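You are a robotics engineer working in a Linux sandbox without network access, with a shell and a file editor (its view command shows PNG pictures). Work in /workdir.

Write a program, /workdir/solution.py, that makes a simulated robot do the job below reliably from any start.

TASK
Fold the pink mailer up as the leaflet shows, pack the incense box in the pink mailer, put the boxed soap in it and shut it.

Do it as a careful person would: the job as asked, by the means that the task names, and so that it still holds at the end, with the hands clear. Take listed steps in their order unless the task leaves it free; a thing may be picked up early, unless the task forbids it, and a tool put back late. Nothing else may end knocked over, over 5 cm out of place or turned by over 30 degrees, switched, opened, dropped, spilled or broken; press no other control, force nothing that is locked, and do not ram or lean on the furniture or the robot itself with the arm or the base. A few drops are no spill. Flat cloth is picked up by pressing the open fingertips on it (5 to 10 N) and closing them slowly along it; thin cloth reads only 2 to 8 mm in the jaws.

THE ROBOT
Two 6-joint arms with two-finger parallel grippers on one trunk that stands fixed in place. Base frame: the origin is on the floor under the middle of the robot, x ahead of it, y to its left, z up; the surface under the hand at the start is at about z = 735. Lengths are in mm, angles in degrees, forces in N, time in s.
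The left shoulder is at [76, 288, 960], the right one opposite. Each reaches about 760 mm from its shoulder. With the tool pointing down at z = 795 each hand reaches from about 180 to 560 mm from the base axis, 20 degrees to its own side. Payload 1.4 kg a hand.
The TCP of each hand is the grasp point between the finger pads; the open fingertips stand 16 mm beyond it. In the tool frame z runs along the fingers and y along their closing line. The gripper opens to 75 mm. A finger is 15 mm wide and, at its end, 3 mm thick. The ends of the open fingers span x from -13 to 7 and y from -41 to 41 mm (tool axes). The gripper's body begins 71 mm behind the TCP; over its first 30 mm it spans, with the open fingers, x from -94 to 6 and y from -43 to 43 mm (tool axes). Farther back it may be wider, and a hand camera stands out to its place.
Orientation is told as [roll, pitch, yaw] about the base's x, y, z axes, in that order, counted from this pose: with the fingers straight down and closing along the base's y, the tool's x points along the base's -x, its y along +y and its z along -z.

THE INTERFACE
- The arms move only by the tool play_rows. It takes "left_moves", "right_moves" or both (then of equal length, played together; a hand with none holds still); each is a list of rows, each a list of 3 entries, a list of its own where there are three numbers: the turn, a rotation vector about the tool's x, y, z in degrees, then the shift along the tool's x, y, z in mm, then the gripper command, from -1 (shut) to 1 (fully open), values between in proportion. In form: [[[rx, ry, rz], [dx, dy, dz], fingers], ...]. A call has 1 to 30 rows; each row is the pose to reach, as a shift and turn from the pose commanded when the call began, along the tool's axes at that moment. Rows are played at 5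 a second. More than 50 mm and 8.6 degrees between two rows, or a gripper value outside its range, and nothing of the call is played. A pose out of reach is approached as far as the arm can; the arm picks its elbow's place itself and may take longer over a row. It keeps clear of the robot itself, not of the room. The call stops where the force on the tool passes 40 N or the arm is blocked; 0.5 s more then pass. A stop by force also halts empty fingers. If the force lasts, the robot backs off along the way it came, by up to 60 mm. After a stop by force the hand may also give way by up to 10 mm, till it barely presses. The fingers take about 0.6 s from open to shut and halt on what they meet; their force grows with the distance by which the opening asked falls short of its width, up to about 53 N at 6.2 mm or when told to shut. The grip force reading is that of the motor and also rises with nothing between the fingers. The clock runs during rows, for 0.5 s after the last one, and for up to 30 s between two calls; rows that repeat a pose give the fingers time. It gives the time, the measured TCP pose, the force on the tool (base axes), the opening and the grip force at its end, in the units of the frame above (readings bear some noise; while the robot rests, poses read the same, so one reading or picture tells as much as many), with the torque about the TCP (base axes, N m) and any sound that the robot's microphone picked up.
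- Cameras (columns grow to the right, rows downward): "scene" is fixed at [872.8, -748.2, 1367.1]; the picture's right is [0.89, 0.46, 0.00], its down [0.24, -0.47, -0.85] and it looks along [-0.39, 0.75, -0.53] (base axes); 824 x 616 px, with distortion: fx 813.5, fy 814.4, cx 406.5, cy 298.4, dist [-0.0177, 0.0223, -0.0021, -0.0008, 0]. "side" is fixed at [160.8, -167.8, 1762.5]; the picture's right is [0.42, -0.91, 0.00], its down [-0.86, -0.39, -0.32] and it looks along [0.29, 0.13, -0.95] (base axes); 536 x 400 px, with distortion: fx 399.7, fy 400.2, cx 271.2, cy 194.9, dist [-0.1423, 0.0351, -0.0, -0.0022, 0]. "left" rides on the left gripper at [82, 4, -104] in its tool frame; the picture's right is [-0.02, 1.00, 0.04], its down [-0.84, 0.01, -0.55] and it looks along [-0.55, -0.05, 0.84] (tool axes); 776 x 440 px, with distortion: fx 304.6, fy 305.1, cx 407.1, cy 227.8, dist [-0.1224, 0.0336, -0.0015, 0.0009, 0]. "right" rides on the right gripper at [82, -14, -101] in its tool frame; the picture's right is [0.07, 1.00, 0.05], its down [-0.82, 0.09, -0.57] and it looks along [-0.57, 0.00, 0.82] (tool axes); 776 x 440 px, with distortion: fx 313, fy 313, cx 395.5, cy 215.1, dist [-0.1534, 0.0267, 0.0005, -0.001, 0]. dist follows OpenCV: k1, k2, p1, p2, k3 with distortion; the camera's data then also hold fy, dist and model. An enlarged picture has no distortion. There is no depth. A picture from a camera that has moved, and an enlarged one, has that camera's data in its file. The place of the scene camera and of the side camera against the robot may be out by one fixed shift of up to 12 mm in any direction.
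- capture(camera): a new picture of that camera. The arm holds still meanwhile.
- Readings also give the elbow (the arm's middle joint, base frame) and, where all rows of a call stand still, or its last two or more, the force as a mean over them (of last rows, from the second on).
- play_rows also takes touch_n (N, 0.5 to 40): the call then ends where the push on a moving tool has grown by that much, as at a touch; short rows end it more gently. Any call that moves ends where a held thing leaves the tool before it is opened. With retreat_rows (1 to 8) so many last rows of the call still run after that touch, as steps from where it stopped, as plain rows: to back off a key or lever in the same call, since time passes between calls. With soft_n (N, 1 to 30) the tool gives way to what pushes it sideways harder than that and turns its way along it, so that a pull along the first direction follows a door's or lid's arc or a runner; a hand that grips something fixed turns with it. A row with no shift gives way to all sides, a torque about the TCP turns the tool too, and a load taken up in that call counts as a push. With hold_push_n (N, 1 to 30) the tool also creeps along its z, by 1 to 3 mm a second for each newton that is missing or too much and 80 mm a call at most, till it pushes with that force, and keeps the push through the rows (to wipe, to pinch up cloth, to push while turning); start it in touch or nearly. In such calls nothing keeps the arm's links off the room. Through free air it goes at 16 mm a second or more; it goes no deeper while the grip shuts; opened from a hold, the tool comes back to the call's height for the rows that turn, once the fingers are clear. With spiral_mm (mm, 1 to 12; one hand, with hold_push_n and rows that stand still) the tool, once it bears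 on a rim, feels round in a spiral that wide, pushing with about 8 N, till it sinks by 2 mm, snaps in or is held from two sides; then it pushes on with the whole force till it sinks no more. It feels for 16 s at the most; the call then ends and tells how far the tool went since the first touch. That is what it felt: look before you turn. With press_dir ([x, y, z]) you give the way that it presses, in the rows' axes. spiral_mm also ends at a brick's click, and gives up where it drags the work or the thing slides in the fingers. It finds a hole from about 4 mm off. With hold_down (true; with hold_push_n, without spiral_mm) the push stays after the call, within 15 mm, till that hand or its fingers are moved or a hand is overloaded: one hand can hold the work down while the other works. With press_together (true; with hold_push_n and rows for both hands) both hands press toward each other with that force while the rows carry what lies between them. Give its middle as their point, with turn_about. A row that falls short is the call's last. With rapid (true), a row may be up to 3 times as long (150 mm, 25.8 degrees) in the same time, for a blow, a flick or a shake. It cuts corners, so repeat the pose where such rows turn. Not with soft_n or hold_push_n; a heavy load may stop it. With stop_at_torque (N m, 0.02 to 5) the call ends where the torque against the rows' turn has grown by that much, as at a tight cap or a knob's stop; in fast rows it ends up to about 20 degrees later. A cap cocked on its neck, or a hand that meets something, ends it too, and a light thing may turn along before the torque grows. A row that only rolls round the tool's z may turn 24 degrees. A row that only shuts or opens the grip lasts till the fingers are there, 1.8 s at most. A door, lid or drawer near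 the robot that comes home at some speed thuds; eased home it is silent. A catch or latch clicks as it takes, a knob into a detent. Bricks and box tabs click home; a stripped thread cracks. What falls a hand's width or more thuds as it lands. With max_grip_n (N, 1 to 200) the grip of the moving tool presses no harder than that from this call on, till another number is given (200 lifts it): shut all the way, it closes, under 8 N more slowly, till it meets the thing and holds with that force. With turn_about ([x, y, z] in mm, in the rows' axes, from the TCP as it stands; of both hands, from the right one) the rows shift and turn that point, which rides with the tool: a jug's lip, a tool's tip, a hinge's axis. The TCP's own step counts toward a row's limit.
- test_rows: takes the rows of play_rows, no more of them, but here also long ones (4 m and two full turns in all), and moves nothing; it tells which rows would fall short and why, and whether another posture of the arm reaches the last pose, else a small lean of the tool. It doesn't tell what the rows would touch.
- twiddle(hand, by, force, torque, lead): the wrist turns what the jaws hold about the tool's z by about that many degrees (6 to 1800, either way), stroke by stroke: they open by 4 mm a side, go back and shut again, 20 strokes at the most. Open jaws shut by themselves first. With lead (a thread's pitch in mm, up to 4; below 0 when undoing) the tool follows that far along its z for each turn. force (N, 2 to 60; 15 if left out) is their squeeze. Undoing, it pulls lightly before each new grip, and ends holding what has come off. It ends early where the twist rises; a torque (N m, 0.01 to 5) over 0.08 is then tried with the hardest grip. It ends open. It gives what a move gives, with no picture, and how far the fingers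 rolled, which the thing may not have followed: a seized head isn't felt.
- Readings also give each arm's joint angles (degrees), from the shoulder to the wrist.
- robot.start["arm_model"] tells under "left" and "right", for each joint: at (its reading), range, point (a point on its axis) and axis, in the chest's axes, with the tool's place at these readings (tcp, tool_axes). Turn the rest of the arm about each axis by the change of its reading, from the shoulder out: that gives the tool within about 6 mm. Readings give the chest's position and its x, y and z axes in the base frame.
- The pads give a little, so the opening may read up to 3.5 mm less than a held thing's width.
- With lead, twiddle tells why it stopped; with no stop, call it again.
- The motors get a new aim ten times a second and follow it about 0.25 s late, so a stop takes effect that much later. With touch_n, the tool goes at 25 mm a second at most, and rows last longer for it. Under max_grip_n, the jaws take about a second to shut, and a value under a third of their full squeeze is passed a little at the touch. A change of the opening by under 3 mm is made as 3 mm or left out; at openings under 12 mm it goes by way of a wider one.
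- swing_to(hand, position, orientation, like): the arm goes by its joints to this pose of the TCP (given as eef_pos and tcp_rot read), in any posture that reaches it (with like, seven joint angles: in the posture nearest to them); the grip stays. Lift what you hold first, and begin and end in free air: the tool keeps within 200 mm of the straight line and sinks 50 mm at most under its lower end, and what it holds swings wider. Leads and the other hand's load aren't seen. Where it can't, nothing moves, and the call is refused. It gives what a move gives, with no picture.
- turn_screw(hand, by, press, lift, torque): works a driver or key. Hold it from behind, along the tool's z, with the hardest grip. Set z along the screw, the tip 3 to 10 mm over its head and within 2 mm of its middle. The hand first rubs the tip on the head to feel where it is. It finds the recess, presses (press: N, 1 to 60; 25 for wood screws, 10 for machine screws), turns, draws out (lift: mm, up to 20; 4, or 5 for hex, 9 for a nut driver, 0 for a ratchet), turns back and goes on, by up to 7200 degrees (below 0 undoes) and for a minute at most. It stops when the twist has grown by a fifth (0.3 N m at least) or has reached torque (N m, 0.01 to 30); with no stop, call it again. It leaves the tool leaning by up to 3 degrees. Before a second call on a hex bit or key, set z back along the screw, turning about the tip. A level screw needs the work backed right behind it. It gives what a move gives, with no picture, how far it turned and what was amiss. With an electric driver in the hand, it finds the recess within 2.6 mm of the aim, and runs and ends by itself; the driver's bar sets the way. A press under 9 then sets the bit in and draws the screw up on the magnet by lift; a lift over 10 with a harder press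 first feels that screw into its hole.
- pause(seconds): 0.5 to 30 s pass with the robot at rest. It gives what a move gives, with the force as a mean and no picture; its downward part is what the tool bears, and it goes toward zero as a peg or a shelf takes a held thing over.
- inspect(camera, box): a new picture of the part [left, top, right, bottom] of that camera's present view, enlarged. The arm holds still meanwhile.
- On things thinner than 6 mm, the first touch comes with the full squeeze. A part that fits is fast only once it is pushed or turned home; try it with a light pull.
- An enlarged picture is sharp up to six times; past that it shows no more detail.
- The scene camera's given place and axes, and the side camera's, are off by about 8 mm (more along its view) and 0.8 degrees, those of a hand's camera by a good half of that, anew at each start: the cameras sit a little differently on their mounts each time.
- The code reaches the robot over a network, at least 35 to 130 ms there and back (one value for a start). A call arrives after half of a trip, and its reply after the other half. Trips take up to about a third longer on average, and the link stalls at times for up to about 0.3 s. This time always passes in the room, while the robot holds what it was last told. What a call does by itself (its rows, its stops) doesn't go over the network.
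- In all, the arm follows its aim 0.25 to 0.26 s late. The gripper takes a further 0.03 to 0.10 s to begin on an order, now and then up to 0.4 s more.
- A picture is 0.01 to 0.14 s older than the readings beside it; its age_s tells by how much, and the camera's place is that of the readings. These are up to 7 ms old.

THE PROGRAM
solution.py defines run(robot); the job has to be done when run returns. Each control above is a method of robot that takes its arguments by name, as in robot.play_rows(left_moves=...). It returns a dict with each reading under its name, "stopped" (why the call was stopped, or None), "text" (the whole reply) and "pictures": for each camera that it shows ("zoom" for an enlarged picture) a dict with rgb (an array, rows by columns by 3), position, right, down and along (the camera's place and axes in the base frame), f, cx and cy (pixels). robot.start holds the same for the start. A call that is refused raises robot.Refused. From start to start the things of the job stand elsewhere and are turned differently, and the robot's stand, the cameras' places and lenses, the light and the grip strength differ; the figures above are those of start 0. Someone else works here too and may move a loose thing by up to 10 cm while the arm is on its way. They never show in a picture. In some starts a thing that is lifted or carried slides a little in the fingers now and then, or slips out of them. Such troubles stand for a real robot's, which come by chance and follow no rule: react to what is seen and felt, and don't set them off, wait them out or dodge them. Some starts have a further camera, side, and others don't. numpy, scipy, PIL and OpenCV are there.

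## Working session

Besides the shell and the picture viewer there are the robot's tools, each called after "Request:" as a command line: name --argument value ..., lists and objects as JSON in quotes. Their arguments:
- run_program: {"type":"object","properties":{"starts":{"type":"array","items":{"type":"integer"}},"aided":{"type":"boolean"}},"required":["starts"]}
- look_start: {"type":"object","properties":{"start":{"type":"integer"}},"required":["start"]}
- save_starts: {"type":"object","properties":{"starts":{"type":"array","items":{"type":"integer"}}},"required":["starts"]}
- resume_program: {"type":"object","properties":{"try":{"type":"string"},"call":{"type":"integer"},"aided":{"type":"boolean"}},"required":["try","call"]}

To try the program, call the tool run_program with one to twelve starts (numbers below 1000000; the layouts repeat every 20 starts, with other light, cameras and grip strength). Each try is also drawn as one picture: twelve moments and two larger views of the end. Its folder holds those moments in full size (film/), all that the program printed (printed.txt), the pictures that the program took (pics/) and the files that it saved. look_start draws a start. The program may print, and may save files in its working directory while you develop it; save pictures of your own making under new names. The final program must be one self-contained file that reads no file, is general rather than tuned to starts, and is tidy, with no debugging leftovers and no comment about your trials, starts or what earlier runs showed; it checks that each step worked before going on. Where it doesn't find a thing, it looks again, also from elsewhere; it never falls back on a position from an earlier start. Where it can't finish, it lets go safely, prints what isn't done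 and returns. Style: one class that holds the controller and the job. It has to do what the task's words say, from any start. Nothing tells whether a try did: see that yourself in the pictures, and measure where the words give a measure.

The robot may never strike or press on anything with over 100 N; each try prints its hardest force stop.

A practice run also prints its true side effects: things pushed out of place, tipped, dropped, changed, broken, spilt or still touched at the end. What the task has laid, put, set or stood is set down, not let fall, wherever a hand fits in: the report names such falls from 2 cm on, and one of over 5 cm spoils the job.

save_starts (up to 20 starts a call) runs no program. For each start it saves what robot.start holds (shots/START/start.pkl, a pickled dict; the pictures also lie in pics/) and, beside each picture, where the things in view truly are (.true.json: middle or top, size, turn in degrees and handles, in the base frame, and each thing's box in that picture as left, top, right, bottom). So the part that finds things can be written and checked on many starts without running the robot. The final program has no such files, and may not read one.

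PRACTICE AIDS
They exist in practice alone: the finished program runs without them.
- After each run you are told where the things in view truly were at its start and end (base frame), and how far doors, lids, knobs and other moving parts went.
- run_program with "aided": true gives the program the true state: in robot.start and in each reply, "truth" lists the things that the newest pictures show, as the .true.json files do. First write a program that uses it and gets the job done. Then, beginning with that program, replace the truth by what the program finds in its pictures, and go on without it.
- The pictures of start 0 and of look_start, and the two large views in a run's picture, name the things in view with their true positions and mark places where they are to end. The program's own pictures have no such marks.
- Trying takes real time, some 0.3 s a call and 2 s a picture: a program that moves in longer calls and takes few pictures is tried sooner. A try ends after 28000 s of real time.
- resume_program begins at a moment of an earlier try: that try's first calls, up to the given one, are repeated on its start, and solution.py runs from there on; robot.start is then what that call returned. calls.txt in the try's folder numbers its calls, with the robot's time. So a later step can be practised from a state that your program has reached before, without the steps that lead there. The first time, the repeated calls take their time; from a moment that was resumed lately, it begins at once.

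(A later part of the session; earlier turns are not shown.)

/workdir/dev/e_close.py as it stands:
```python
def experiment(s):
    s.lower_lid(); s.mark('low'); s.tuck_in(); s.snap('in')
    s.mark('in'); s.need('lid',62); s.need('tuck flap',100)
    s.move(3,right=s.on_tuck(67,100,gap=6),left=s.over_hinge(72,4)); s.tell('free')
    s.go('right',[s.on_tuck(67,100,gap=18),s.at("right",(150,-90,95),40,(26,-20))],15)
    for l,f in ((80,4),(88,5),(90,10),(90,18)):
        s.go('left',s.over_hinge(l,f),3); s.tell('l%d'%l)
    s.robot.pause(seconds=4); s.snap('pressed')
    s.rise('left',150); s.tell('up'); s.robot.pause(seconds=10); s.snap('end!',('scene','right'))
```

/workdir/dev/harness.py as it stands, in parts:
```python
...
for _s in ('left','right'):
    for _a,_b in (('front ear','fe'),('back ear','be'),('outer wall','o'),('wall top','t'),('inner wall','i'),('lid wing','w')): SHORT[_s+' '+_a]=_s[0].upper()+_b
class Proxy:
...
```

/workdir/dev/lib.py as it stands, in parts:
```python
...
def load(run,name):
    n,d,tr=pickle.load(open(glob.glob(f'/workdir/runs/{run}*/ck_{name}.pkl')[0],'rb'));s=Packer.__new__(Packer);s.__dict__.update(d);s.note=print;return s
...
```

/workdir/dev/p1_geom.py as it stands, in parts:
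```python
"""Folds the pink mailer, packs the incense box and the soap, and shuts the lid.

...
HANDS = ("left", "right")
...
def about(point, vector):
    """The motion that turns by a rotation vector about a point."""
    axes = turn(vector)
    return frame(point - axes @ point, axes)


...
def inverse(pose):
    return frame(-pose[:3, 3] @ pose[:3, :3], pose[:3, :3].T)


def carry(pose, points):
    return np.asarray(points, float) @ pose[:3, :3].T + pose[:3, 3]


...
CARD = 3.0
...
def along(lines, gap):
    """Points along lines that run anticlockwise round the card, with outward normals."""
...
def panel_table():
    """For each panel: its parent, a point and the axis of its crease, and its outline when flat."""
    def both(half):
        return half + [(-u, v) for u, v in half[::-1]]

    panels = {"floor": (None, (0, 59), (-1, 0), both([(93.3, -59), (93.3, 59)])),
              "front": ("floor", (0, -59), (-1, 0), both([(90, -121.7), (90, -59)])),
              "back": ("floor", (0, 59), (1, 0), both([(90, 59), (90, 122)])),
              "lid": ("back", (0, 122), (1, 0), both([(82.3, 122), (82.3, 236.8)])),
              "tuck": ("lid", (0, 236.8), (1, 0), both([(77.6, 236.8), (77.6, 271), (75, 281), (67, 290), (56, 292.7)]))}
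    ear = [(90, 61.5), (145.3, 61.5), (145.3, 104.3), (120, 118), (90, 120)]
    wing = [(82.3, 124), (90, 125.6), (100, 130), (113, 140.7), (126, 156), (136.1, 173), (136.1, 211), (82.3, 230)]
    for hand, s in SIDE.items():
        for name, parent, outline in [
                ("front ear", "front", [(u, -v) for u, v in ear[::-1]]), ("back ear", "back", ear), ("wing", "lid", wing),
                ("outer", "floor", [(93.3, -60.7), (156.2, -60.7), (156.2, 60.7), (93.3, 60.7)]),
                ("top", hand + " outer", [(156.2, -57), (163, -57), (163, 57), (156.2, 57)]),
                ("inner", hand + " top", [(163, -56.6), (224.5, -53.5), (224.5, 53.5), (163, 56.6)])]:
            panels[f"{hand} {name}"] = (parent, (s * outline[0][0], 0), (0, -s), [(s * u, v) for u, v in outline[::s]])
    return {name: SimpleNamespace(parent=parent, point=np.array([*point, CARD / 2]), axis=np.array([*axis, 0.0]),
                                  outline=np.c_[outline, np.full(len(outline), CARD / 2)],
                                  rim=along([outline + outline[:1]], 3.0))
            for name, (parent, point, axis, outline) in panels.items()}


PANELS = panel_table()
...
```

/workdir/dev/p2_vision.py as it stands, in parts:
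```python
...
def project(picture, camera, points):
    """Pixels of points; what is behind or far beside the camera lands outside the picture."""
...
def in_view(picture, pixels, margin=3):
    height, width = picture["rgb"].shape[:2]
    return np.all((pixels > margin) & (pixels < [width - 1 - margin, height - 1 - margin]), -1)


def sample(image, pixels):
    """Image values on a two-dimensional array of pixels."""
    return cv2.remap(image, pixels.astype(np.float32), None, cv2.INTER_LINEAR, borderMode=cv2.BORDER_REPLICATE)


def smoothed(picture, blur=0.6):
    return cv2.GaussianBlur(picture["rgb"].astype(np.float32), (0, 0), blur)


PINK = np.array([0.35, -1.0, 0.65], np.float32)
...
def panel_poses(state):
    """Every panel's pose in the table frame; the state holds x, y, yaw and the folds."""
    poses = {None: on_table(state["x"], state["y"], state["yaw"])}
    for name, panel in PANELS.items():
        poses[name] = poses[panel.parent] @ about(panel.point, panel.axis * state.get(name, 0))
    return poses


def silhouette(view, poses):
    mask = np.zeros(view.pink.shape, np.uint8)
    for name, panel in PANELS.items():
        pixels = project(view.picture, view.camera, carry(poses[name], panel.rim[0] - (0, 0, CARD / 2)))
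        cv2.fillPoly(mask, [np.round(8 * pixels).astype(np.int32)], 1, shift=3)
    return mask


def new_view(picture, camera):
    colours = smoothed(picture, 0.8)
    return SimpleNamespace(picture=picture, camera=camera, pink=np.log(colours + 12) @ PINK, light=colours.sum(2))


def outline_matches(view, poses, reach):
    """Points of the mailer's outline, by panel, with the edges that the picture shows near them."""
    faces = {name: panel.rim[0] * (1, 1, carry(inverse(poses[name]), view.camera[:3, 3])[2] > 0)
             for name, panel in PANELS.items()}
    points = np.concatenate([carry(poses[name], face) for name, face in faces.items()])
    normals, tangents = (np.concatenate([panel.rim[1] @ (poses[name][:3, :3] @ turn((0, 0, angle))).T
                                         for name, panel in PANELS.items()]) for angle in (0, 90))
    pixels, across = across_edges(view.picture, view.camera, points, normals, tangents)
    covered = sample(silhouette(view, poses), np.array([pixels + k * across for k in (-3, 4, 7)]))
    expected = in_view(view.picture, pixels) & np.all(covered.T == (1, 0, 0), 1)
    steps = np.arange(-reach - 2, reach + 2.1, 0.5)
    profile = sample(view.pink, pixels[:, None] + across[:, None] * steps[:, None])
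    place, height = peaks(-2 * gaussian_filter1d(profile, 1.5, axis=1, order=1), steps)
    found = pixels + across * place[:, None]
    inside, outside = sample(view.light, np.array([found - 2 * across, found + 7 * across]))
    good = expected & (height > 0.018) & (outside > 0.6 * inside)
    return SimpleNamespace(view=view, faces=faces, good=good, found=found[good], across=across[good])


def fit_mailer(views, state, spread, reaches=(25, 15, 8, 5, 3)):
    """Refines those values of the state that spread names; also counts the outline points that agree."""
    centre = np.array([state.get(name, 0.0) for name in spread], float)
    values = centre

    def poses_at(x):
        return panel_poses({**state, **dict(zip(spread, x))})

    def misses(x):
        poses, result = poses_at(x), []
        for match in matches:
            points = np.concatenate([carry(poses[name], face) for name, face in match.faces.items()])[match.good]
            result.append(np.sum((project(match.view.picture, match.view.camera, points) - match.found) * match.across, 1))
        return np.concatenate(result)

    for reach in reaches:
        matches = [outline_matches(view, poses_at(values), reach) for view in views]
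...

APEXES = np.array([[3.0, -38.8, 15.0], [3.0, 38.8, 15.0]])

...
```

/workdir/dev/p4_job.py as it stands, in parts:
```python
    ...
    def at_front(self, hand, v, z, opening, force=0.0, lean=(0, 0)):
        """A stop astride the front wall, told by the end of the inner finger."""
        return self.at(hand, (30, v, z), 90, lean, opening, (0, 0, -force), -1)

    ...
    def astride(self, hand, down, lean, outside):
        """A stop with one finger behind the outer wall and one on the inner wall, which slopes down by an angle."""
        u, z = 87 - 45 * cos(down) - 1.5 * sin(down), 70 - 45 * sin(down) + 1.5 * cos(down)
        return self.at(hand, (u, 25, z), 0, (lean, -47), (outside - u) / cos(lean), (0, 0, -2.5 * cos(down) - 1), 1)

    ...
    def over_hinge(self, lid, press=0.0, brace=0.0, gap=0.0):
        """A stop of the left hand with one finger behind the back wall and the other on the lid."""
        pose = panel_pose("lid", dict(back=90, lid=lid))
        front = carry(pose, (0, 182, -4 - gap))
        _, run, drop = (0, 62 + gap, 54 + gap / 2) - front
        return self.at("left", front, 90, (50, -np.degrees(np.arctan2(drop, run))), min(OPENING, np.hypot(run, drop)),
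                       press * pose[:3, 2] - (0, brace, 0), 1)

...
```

View /tmp/a.jpg

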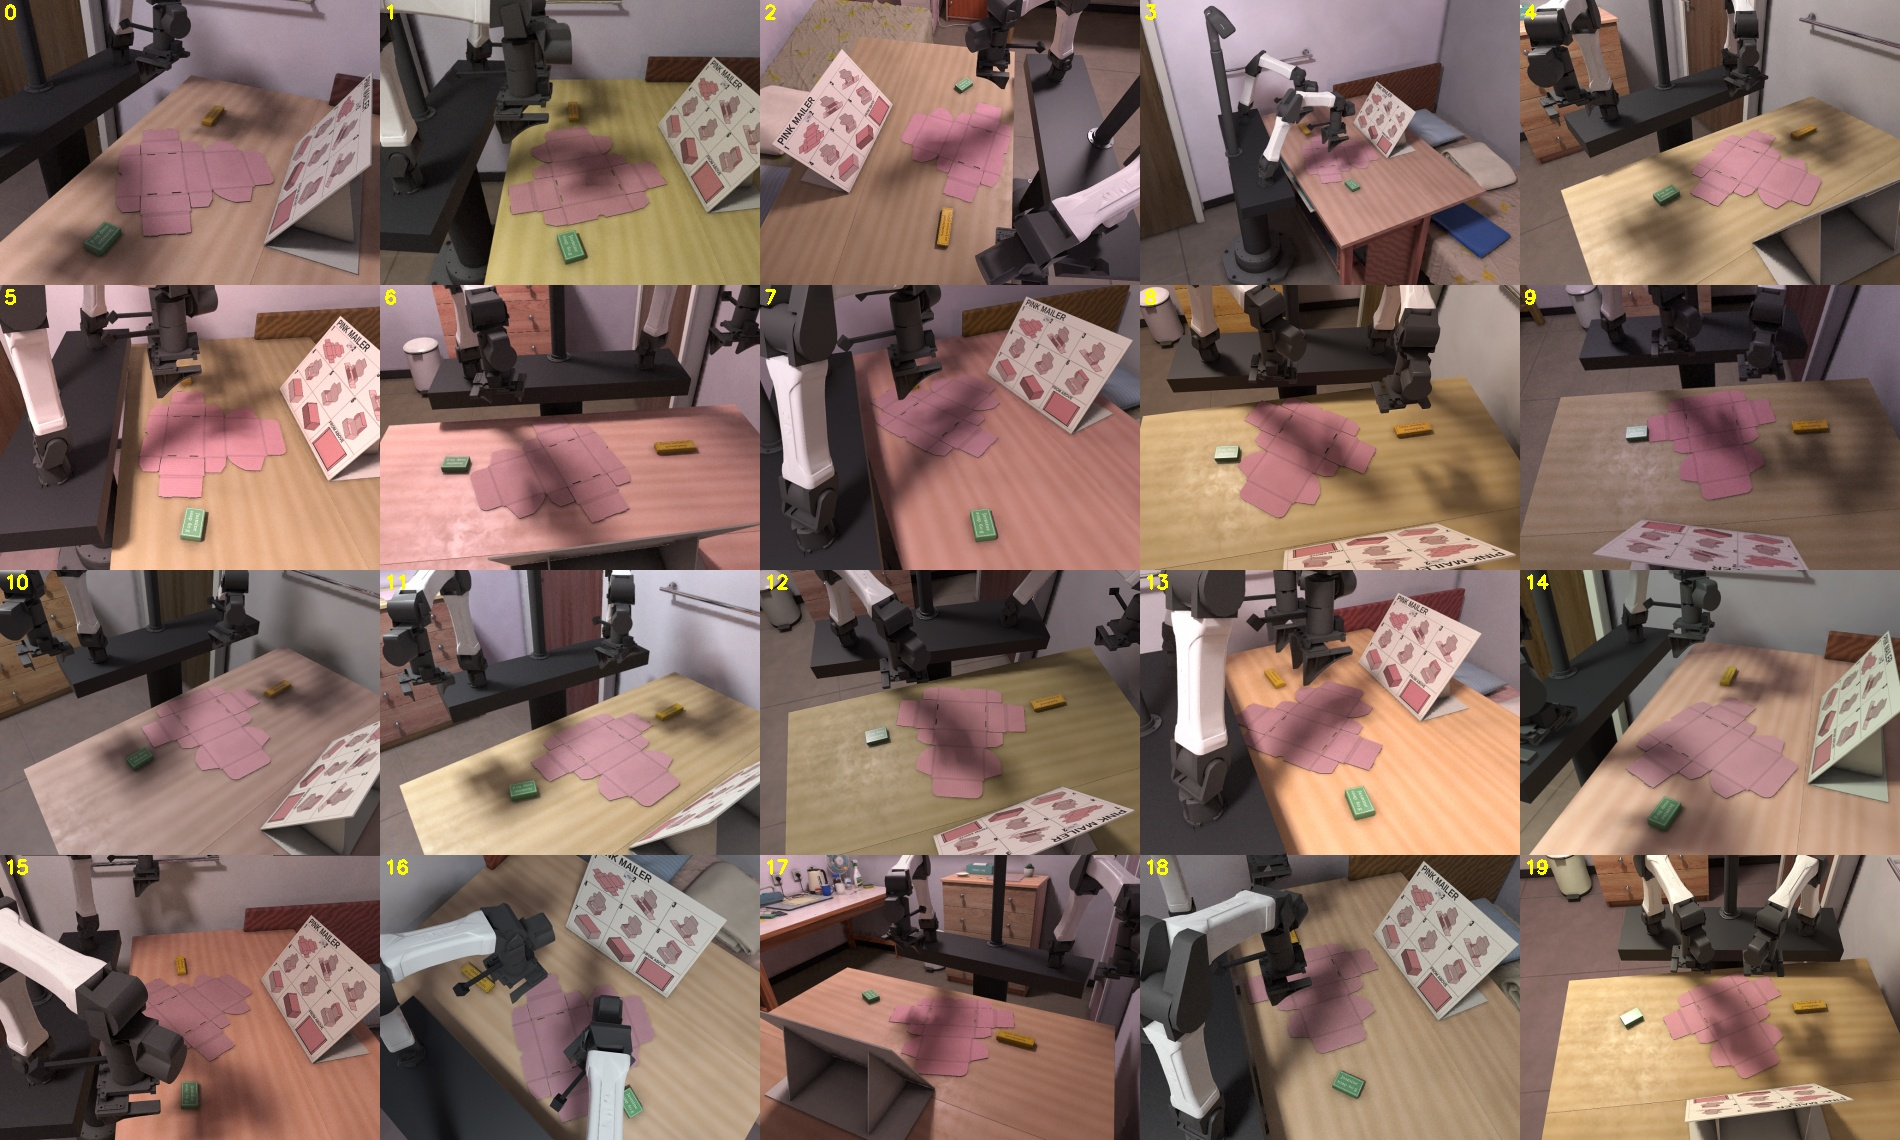

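```bash
cd /workdir; python3 - <<'EOF'
s=open('/workdir/dev/p2_vision.py').read()
a=s.index("def silhouette(");b=s.index("APEXES =")
s=s[:a]+'''def new_view(picture, camera):
    """A picture with its edges' doubled directions, once blurred and once sharp."""
    logs = np.log(smoothed(picture, 0.8) + 30)
    down, right = np.gradient(np.dstack([logs.mean(2), 2 * logs @ PINK]), axis=(0, 1))
    tensor = np.dstack([(right ** 2 - down ** 2).sum(2), 2 * (right * down).sum(2), (right ** 2 + down ** 2).sum(2)])
    tensor = cv2.GaussianBlur(tensor, (0, 0), 0.7)
    sharp = tensor[..., :2] / (cv2.dilate(tensor[..., 2], np.ones((3, 3))) + 0.015 ** 2)[..., None]
    return SimpleNamespace(picture=picture, camera=camera, sharp=sharp, blurred=cv2.GaussianBlur(sharp, (0, 0), 1.5))


def visible_edges(view, poses):
    """The panels' rim points that no other panel hides: places, tangents and their panels' names."""
    eye, points, tangents, names = view.camera[:3, 3], [], [], []
    for name, panel in PANELS.items():
        rim, normals = panel.rim
        points.append(carry(poses[name], rim * (1, 1, carry(inverse(poses[name]), eye)[2] > 0)))
        tangents.append(np.cross((0, 0, 1), normals) @ poses[name][:3, :3].T)
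        names += [name] * len(rim)
    points, tangents, names = np.concatenate(points), np.concatenate(tangents), np.array(names)
    seen = np.ones(len(points), bool)
    for name, panel in PANELS.items():
        local, source = (carry(inverse(poses[name]), p) - (0, 0, CARD / 2) for p in (points, eye))
        beyond = np.flatnonzero(seen & (local[:, 2] * np.sign(source[2]) < -1))
        local = local[beyond]
        hits = local + (source - local) * (local[:, 2] / (local[:, 2] - source[2]))[:, None]
        places, normals = panel.sides
        seen[beyond] = np.any(hits @ normals.T > np.sum(places * normals, 1), 1)
    return points[seen], tangents[seen], names[seen]


def edge_scores(view, edges, points, tangents):
    """How well the picture's edges follow each point's tangent; points may have one leading axis."""
    pixels = project(view.picture, view.camera, points)
    x, y = np.moveaxis(project(view.picture, view.camera, points + tangents) - pixels, -1, 0)
    found = sample(edges, pixels.reshape(-1, *pixels.shape[-2:])).reshape(pixels.shape)
    return in_view(view.picture, pixels) * ((y * y - x * x) * found[..., 0] - 2 * x * y * found[..., 1]) / (x * x + y * y + 0.05)


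def best_place(views, state, reach, steps, kind):
    """The state at the best of a grid of places within reach (mm) of its own."""
    offsets = np.linspace(-reach, reach, 2 * steps + 1)
    shifts = np.array([(x, y, 0) for x in offsets for y in offsets])
    seen = [visible_edges(view, panel_poses(state)) for view in views]
    best = (-np.inf, state)
    for yaw in offsets / 2:
        motion = about(np.array([state["x"], state["y"], 0]), (0, 0, yaw))
        scores = sum(edge_scores(view, getattr(view, kind), carry(motion, points) + shifts[:, None],
                                 tangents @ motion[:3, :3].T).sum(1) for view, (points, tangents, _) in zip(views, seen))
        if scores.max() > best[0]:
            x, y, _ = shifts[scores.argmax()]
            best = (scores.max(), dict(state, x=state["x"] + x, y=state["y"] + y, yaw=state["yaw"] + yaw))
    return best[1]


def agreement(views, state, kind="sharp"):
    """The sum of the edge scores of all that should be seen of the mailer."""
    poses = panel_poses(state)
    return sum(edge_scores(view, getattr(view, kind), *visible_edges(view, poses)[:2]).sum() for view in views)


def best_fold(views, state, name, angles, kind):
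    return max(({**state, name: angle} for angle in angles), key=lambda trial: agreement(views, trial, kind))


def fit_mailer(views, state, spans, reach):
    """The state that agrees best with the views: its place within reach, each named fold within its span."""
    state = best_place(views, state, reach, int(reach / 3), "blurred")
    for name, (low, high) in spans.items():
        state = best_fold(views, state, name, np.arange(low, high + 1, 2.0), "blurred")
    for reach in (3, 1.2):
        state = best_place(views, state, reach, 3, "sharp")
        for name in spans:
            state = best_fold(views, state, name, state[name] + np.linspace(-reach, reach, 7), "sharp")
    return state


'''+s[b:]
open('/workdir/dev/p2_vision.py','w').write(s)
s=open('/workdir/dev/p1_geom.py').read()
s=s.replace("rim=along([outline + outline[:1]], 3.0))","rim=along([outline + outline[:1]], 5.0), sides=along([outline + outline[:1]], np.inf))")
open('/workdir/dev/p1_geom.py','w').write(s)
EOF
cat >> dev/lib.py <<'EOF'
TN={'front wall':'front','back wall':'back','lid':'lid','tuck flap':'tuck'}
for _s in HANDS:
    for _a,_b in (('front ear','front ear'),('back ear','back ear'),('outer wall','outer'),('wall top','top'),('inner wall','inner'),('lid wing','wing')): TN[_s+' '+_a]=_s+' '+_b
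def snapload(f):
    d=pickle.load(open(f,'rb'));d['pic']['rgb']=cv2.imread(f[:-3]+'png')[:,:,::-1];return d
def true_state(T,off=(0,0,0)):
    m=T['pink mailer'];return dict({b:T['pink mailer '+a]['now'] for a,b in TN.items() if 'pink mailer '+a in T},x=m['centre'][0]+off[0],y=m['centre'][1]+off[1],yaw=m['yaw']+off[2])
def overlay(v,st):
    im=v.picture['rgb'][:,:,::-1].copy();P,T,N=visible_edges(v,panel_poses(st));sc=edge_scores(v,v.sharp,P,T)
    for p,c in zip(project(v.picture,v.camera,P),sc):
        if abs(p).max()<3000: cv2.circle(im,tuple(int(round(x)) for x in p),1,(0,255,0) if c>.3 else (255,0,0),-1)
    return im
def tile(ims,cols,f='/tmp/a.jpg',k=1):
    ims=list(ims)
    while len(ims)%cols: ims.append(ims[0]*0)
    cv2.imwrite(f,cv2.resize(np.vstack([np.hstack(ims[i:i+cols]) for i in range(0,len(ims),cols)]),None,fx=k,fy=k,interpolation=cv2.INTER_AREA))
EOF
cat > /tmp/t.py <<'EOF'
exec(open('/workdir/dev/lib.py').read())
import time
rng=np.random.default_rng(0);ims=[]
base={h+' '+n:90 for h in HANDS for n in ('front ear','back ear','outer','top','inner')}
for pat,sp in [('052*/*two*[tf].pkl',dict(lid=(-5,15))),('055*/*lowered_left.pkl',dict(lid=(0,30),tuck=(20,70))),('055*/*lowered_right.pkl',dict(lid=(0,30),tuck=(20,70))),('057*/*turned_left.pkl',{'left wing':(60,110),'right wing':(60,110)}),('060*/*l53_right.pkl',dict(lid=(40,65),tuck=(90,125))),('060*/*l60_right.pkl',dict(lid=(40,65),tuck=(90,125))),('060*/*end*right.pkl',dict(lid=(50,92))),('048*/*square_right.pkl',dict(front=(65,100),back=(65,100))),('050*/*ears*right.pkl',{'right front ear':(60,110),'right back ear':(60,110)})]:
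    D=[snapload(f) for f in sorted(glob.glob('/workdir/runs/'+pat))]
    if not D: continue
    T={}
    for d in D: T.update(d['truth'])
    st={**(base if pat>'052' else {}),'front':89,'back':89,**true_state(T,(-11,-3,-.5))}
    V=[new_view(d['pic'],d['pose']) for d in D]
    for k in range(2):
        g=dict(st,x=st['x']+rng.uniform(-9,9),y=st['y']+rng.uniform(-9,9),yaw=st['yaw']+rng.uniform(-4,4),**{n:st[n]+rng.uniform(-6,6) for n in sp})
        t=time.time();r=fit_mailer(V,g,sp,15)
        print(pat[:22],'%.1fs'%(time.time()-t),int(agreement(V,r)),{n:round(float(r[n]-st[n]),1) for n in ('x','y','yaw',*sp)})
    ims.append(overlay(V[0],r))
tile(ims,3,k=.7)
EOF
python3 /tmp/t.py
```

```text
052*/*two*[tf].pkl 0.5s 522 {'x': -1.5, 'y': -2.1, 'yaw': 1.0, 'lid': -0.7}
052*/*two*[tf].pkl 0.5s 523 {'x': -1.8, 'y': -2.2, 'yaw': 1.1, 'lid': -1.1}
055*/*lowered_left.pkl 0.4s 298 {'x': 2.0, 'y': -2.8, 'yaw': 0.4, 'lid': 3.6, 'tuck': -2.8}
055*/*lowered_left.pkl 0.4s 319 {'x': 1.4, 'y': -3.3, 'yaw': 0.6, 'lid': 2.6, 'tuck': -0.8}
055*/*lowered_right.pk 0.3s 193 {'x': -11.2, 'y': -1.8, 'yaw': 0.7, 'lid': -2.4, 'tuck': 8.6}
055*/*lowered_right.pk 0.3s 261 {'x': -2.8, 'y': -2.3, 'yaw': 0.6, 'lid': 4.0, 'tuck': -1.0}
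057*/*turned_left.pkl 0.5s 303 {'x': 0.7, 'y': -1.3, 'yaw': 0.2, 'left wing': -18.3, 'right wing': -1.7}
057*/*turned_left.pkl 0.4s 304 {'x': 1.0, 'y': -1.5, 'yaw': 0.2, 'left wing': 14.9, 'right wing': -1.9}
060*/*l53_right.pkl 0.3s 143 {'x': -0.2, 'y': -1.2, 'yaw': 0.9, 'lid': -0.7, 'tuck': -2.4}
060*/*l53_right.pkl 0.3s 138 {'x': -0.3, 'y': 1.0, 'yaw': 1.1, 'lid': -0.7, 'tuck': -3.4}
060*/*l60_right.pkl 0.3s 151 {'x': -0.7, 'y': -2.6, 'yaw': 0.2, 'lid': -1.3, 'tuck': 7.0}
060*/*l60_right.pkl 0.3s 155 {'x': -0.9, 'y': -2.5, 'yaw': 0.2, 'lid': -0.9, 'tuck': 7.4}
060*/*end*right.pkl 0.3s 279 {'x': -1.4, 'y': 1.1, 'yaw': 1.1, 'lid': -2.1}
060*/*end*right.pkl 0.2s 278 {'x': -1.6, 'y': 0.6, 'yaw': 1.1, 'lid': -2.1}
048*/*square_right.pkl 0.4s 303 {'x': -1.4, 'y': -4.0, 'yaw': 0.1, 'front': -8.0, 'back': -0.6}
048*/*square_right.pkl 0.4s 292 {'x': -1.3, 'y': -6.5, 'yaw': 0.0, 'front': -8.0, 'back': 0.4}
```

View /tmp/a.jpg

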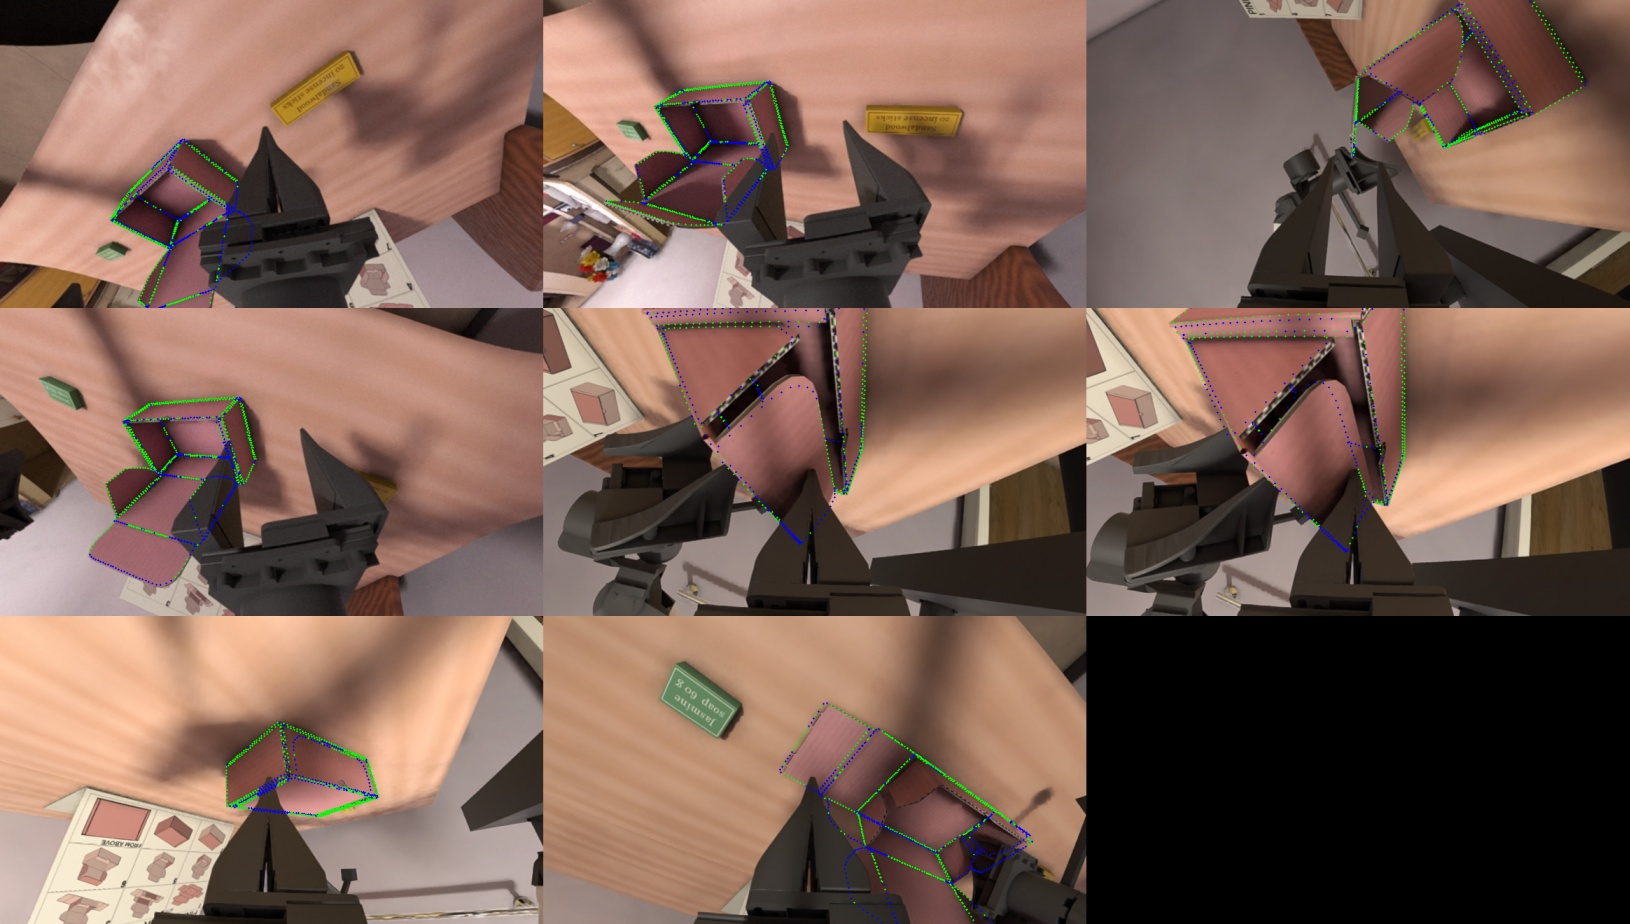

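```bash
cd /workdir; ls dev; wc -l dev/*.py
```

```text
bak
base0.py
build.py
cal0.py
cal1.py
cal2.py
cam.py
d.sh
dry.py
e.py
e_close.py
fit0.py
harness.py
lib.py
p1_geom.py
p2_vision.py
p3_ctrl.py
p4_job.py
shapes.py
show.py
   25 dev/base0.py
    9 dev/build.py
   41 dev/cal0.py
   41 dev/cal1.py
   28 dev/cal2.py
   11 dev/cam.py
   67 dev/dry.py
    9 dev/e.py
    9 dev/e_close.py
   59 dev/fit0.py
   78 dev/harness.py
   41 dev/lib.py
  209 dev/p1_geom.py
  215 dev/p2_vision.py
  294 dev/p3_ctrl.py
  346 dev/p4_job.py
   34 dev/shapes.py
   18 dev/show.py
 1534 total
```

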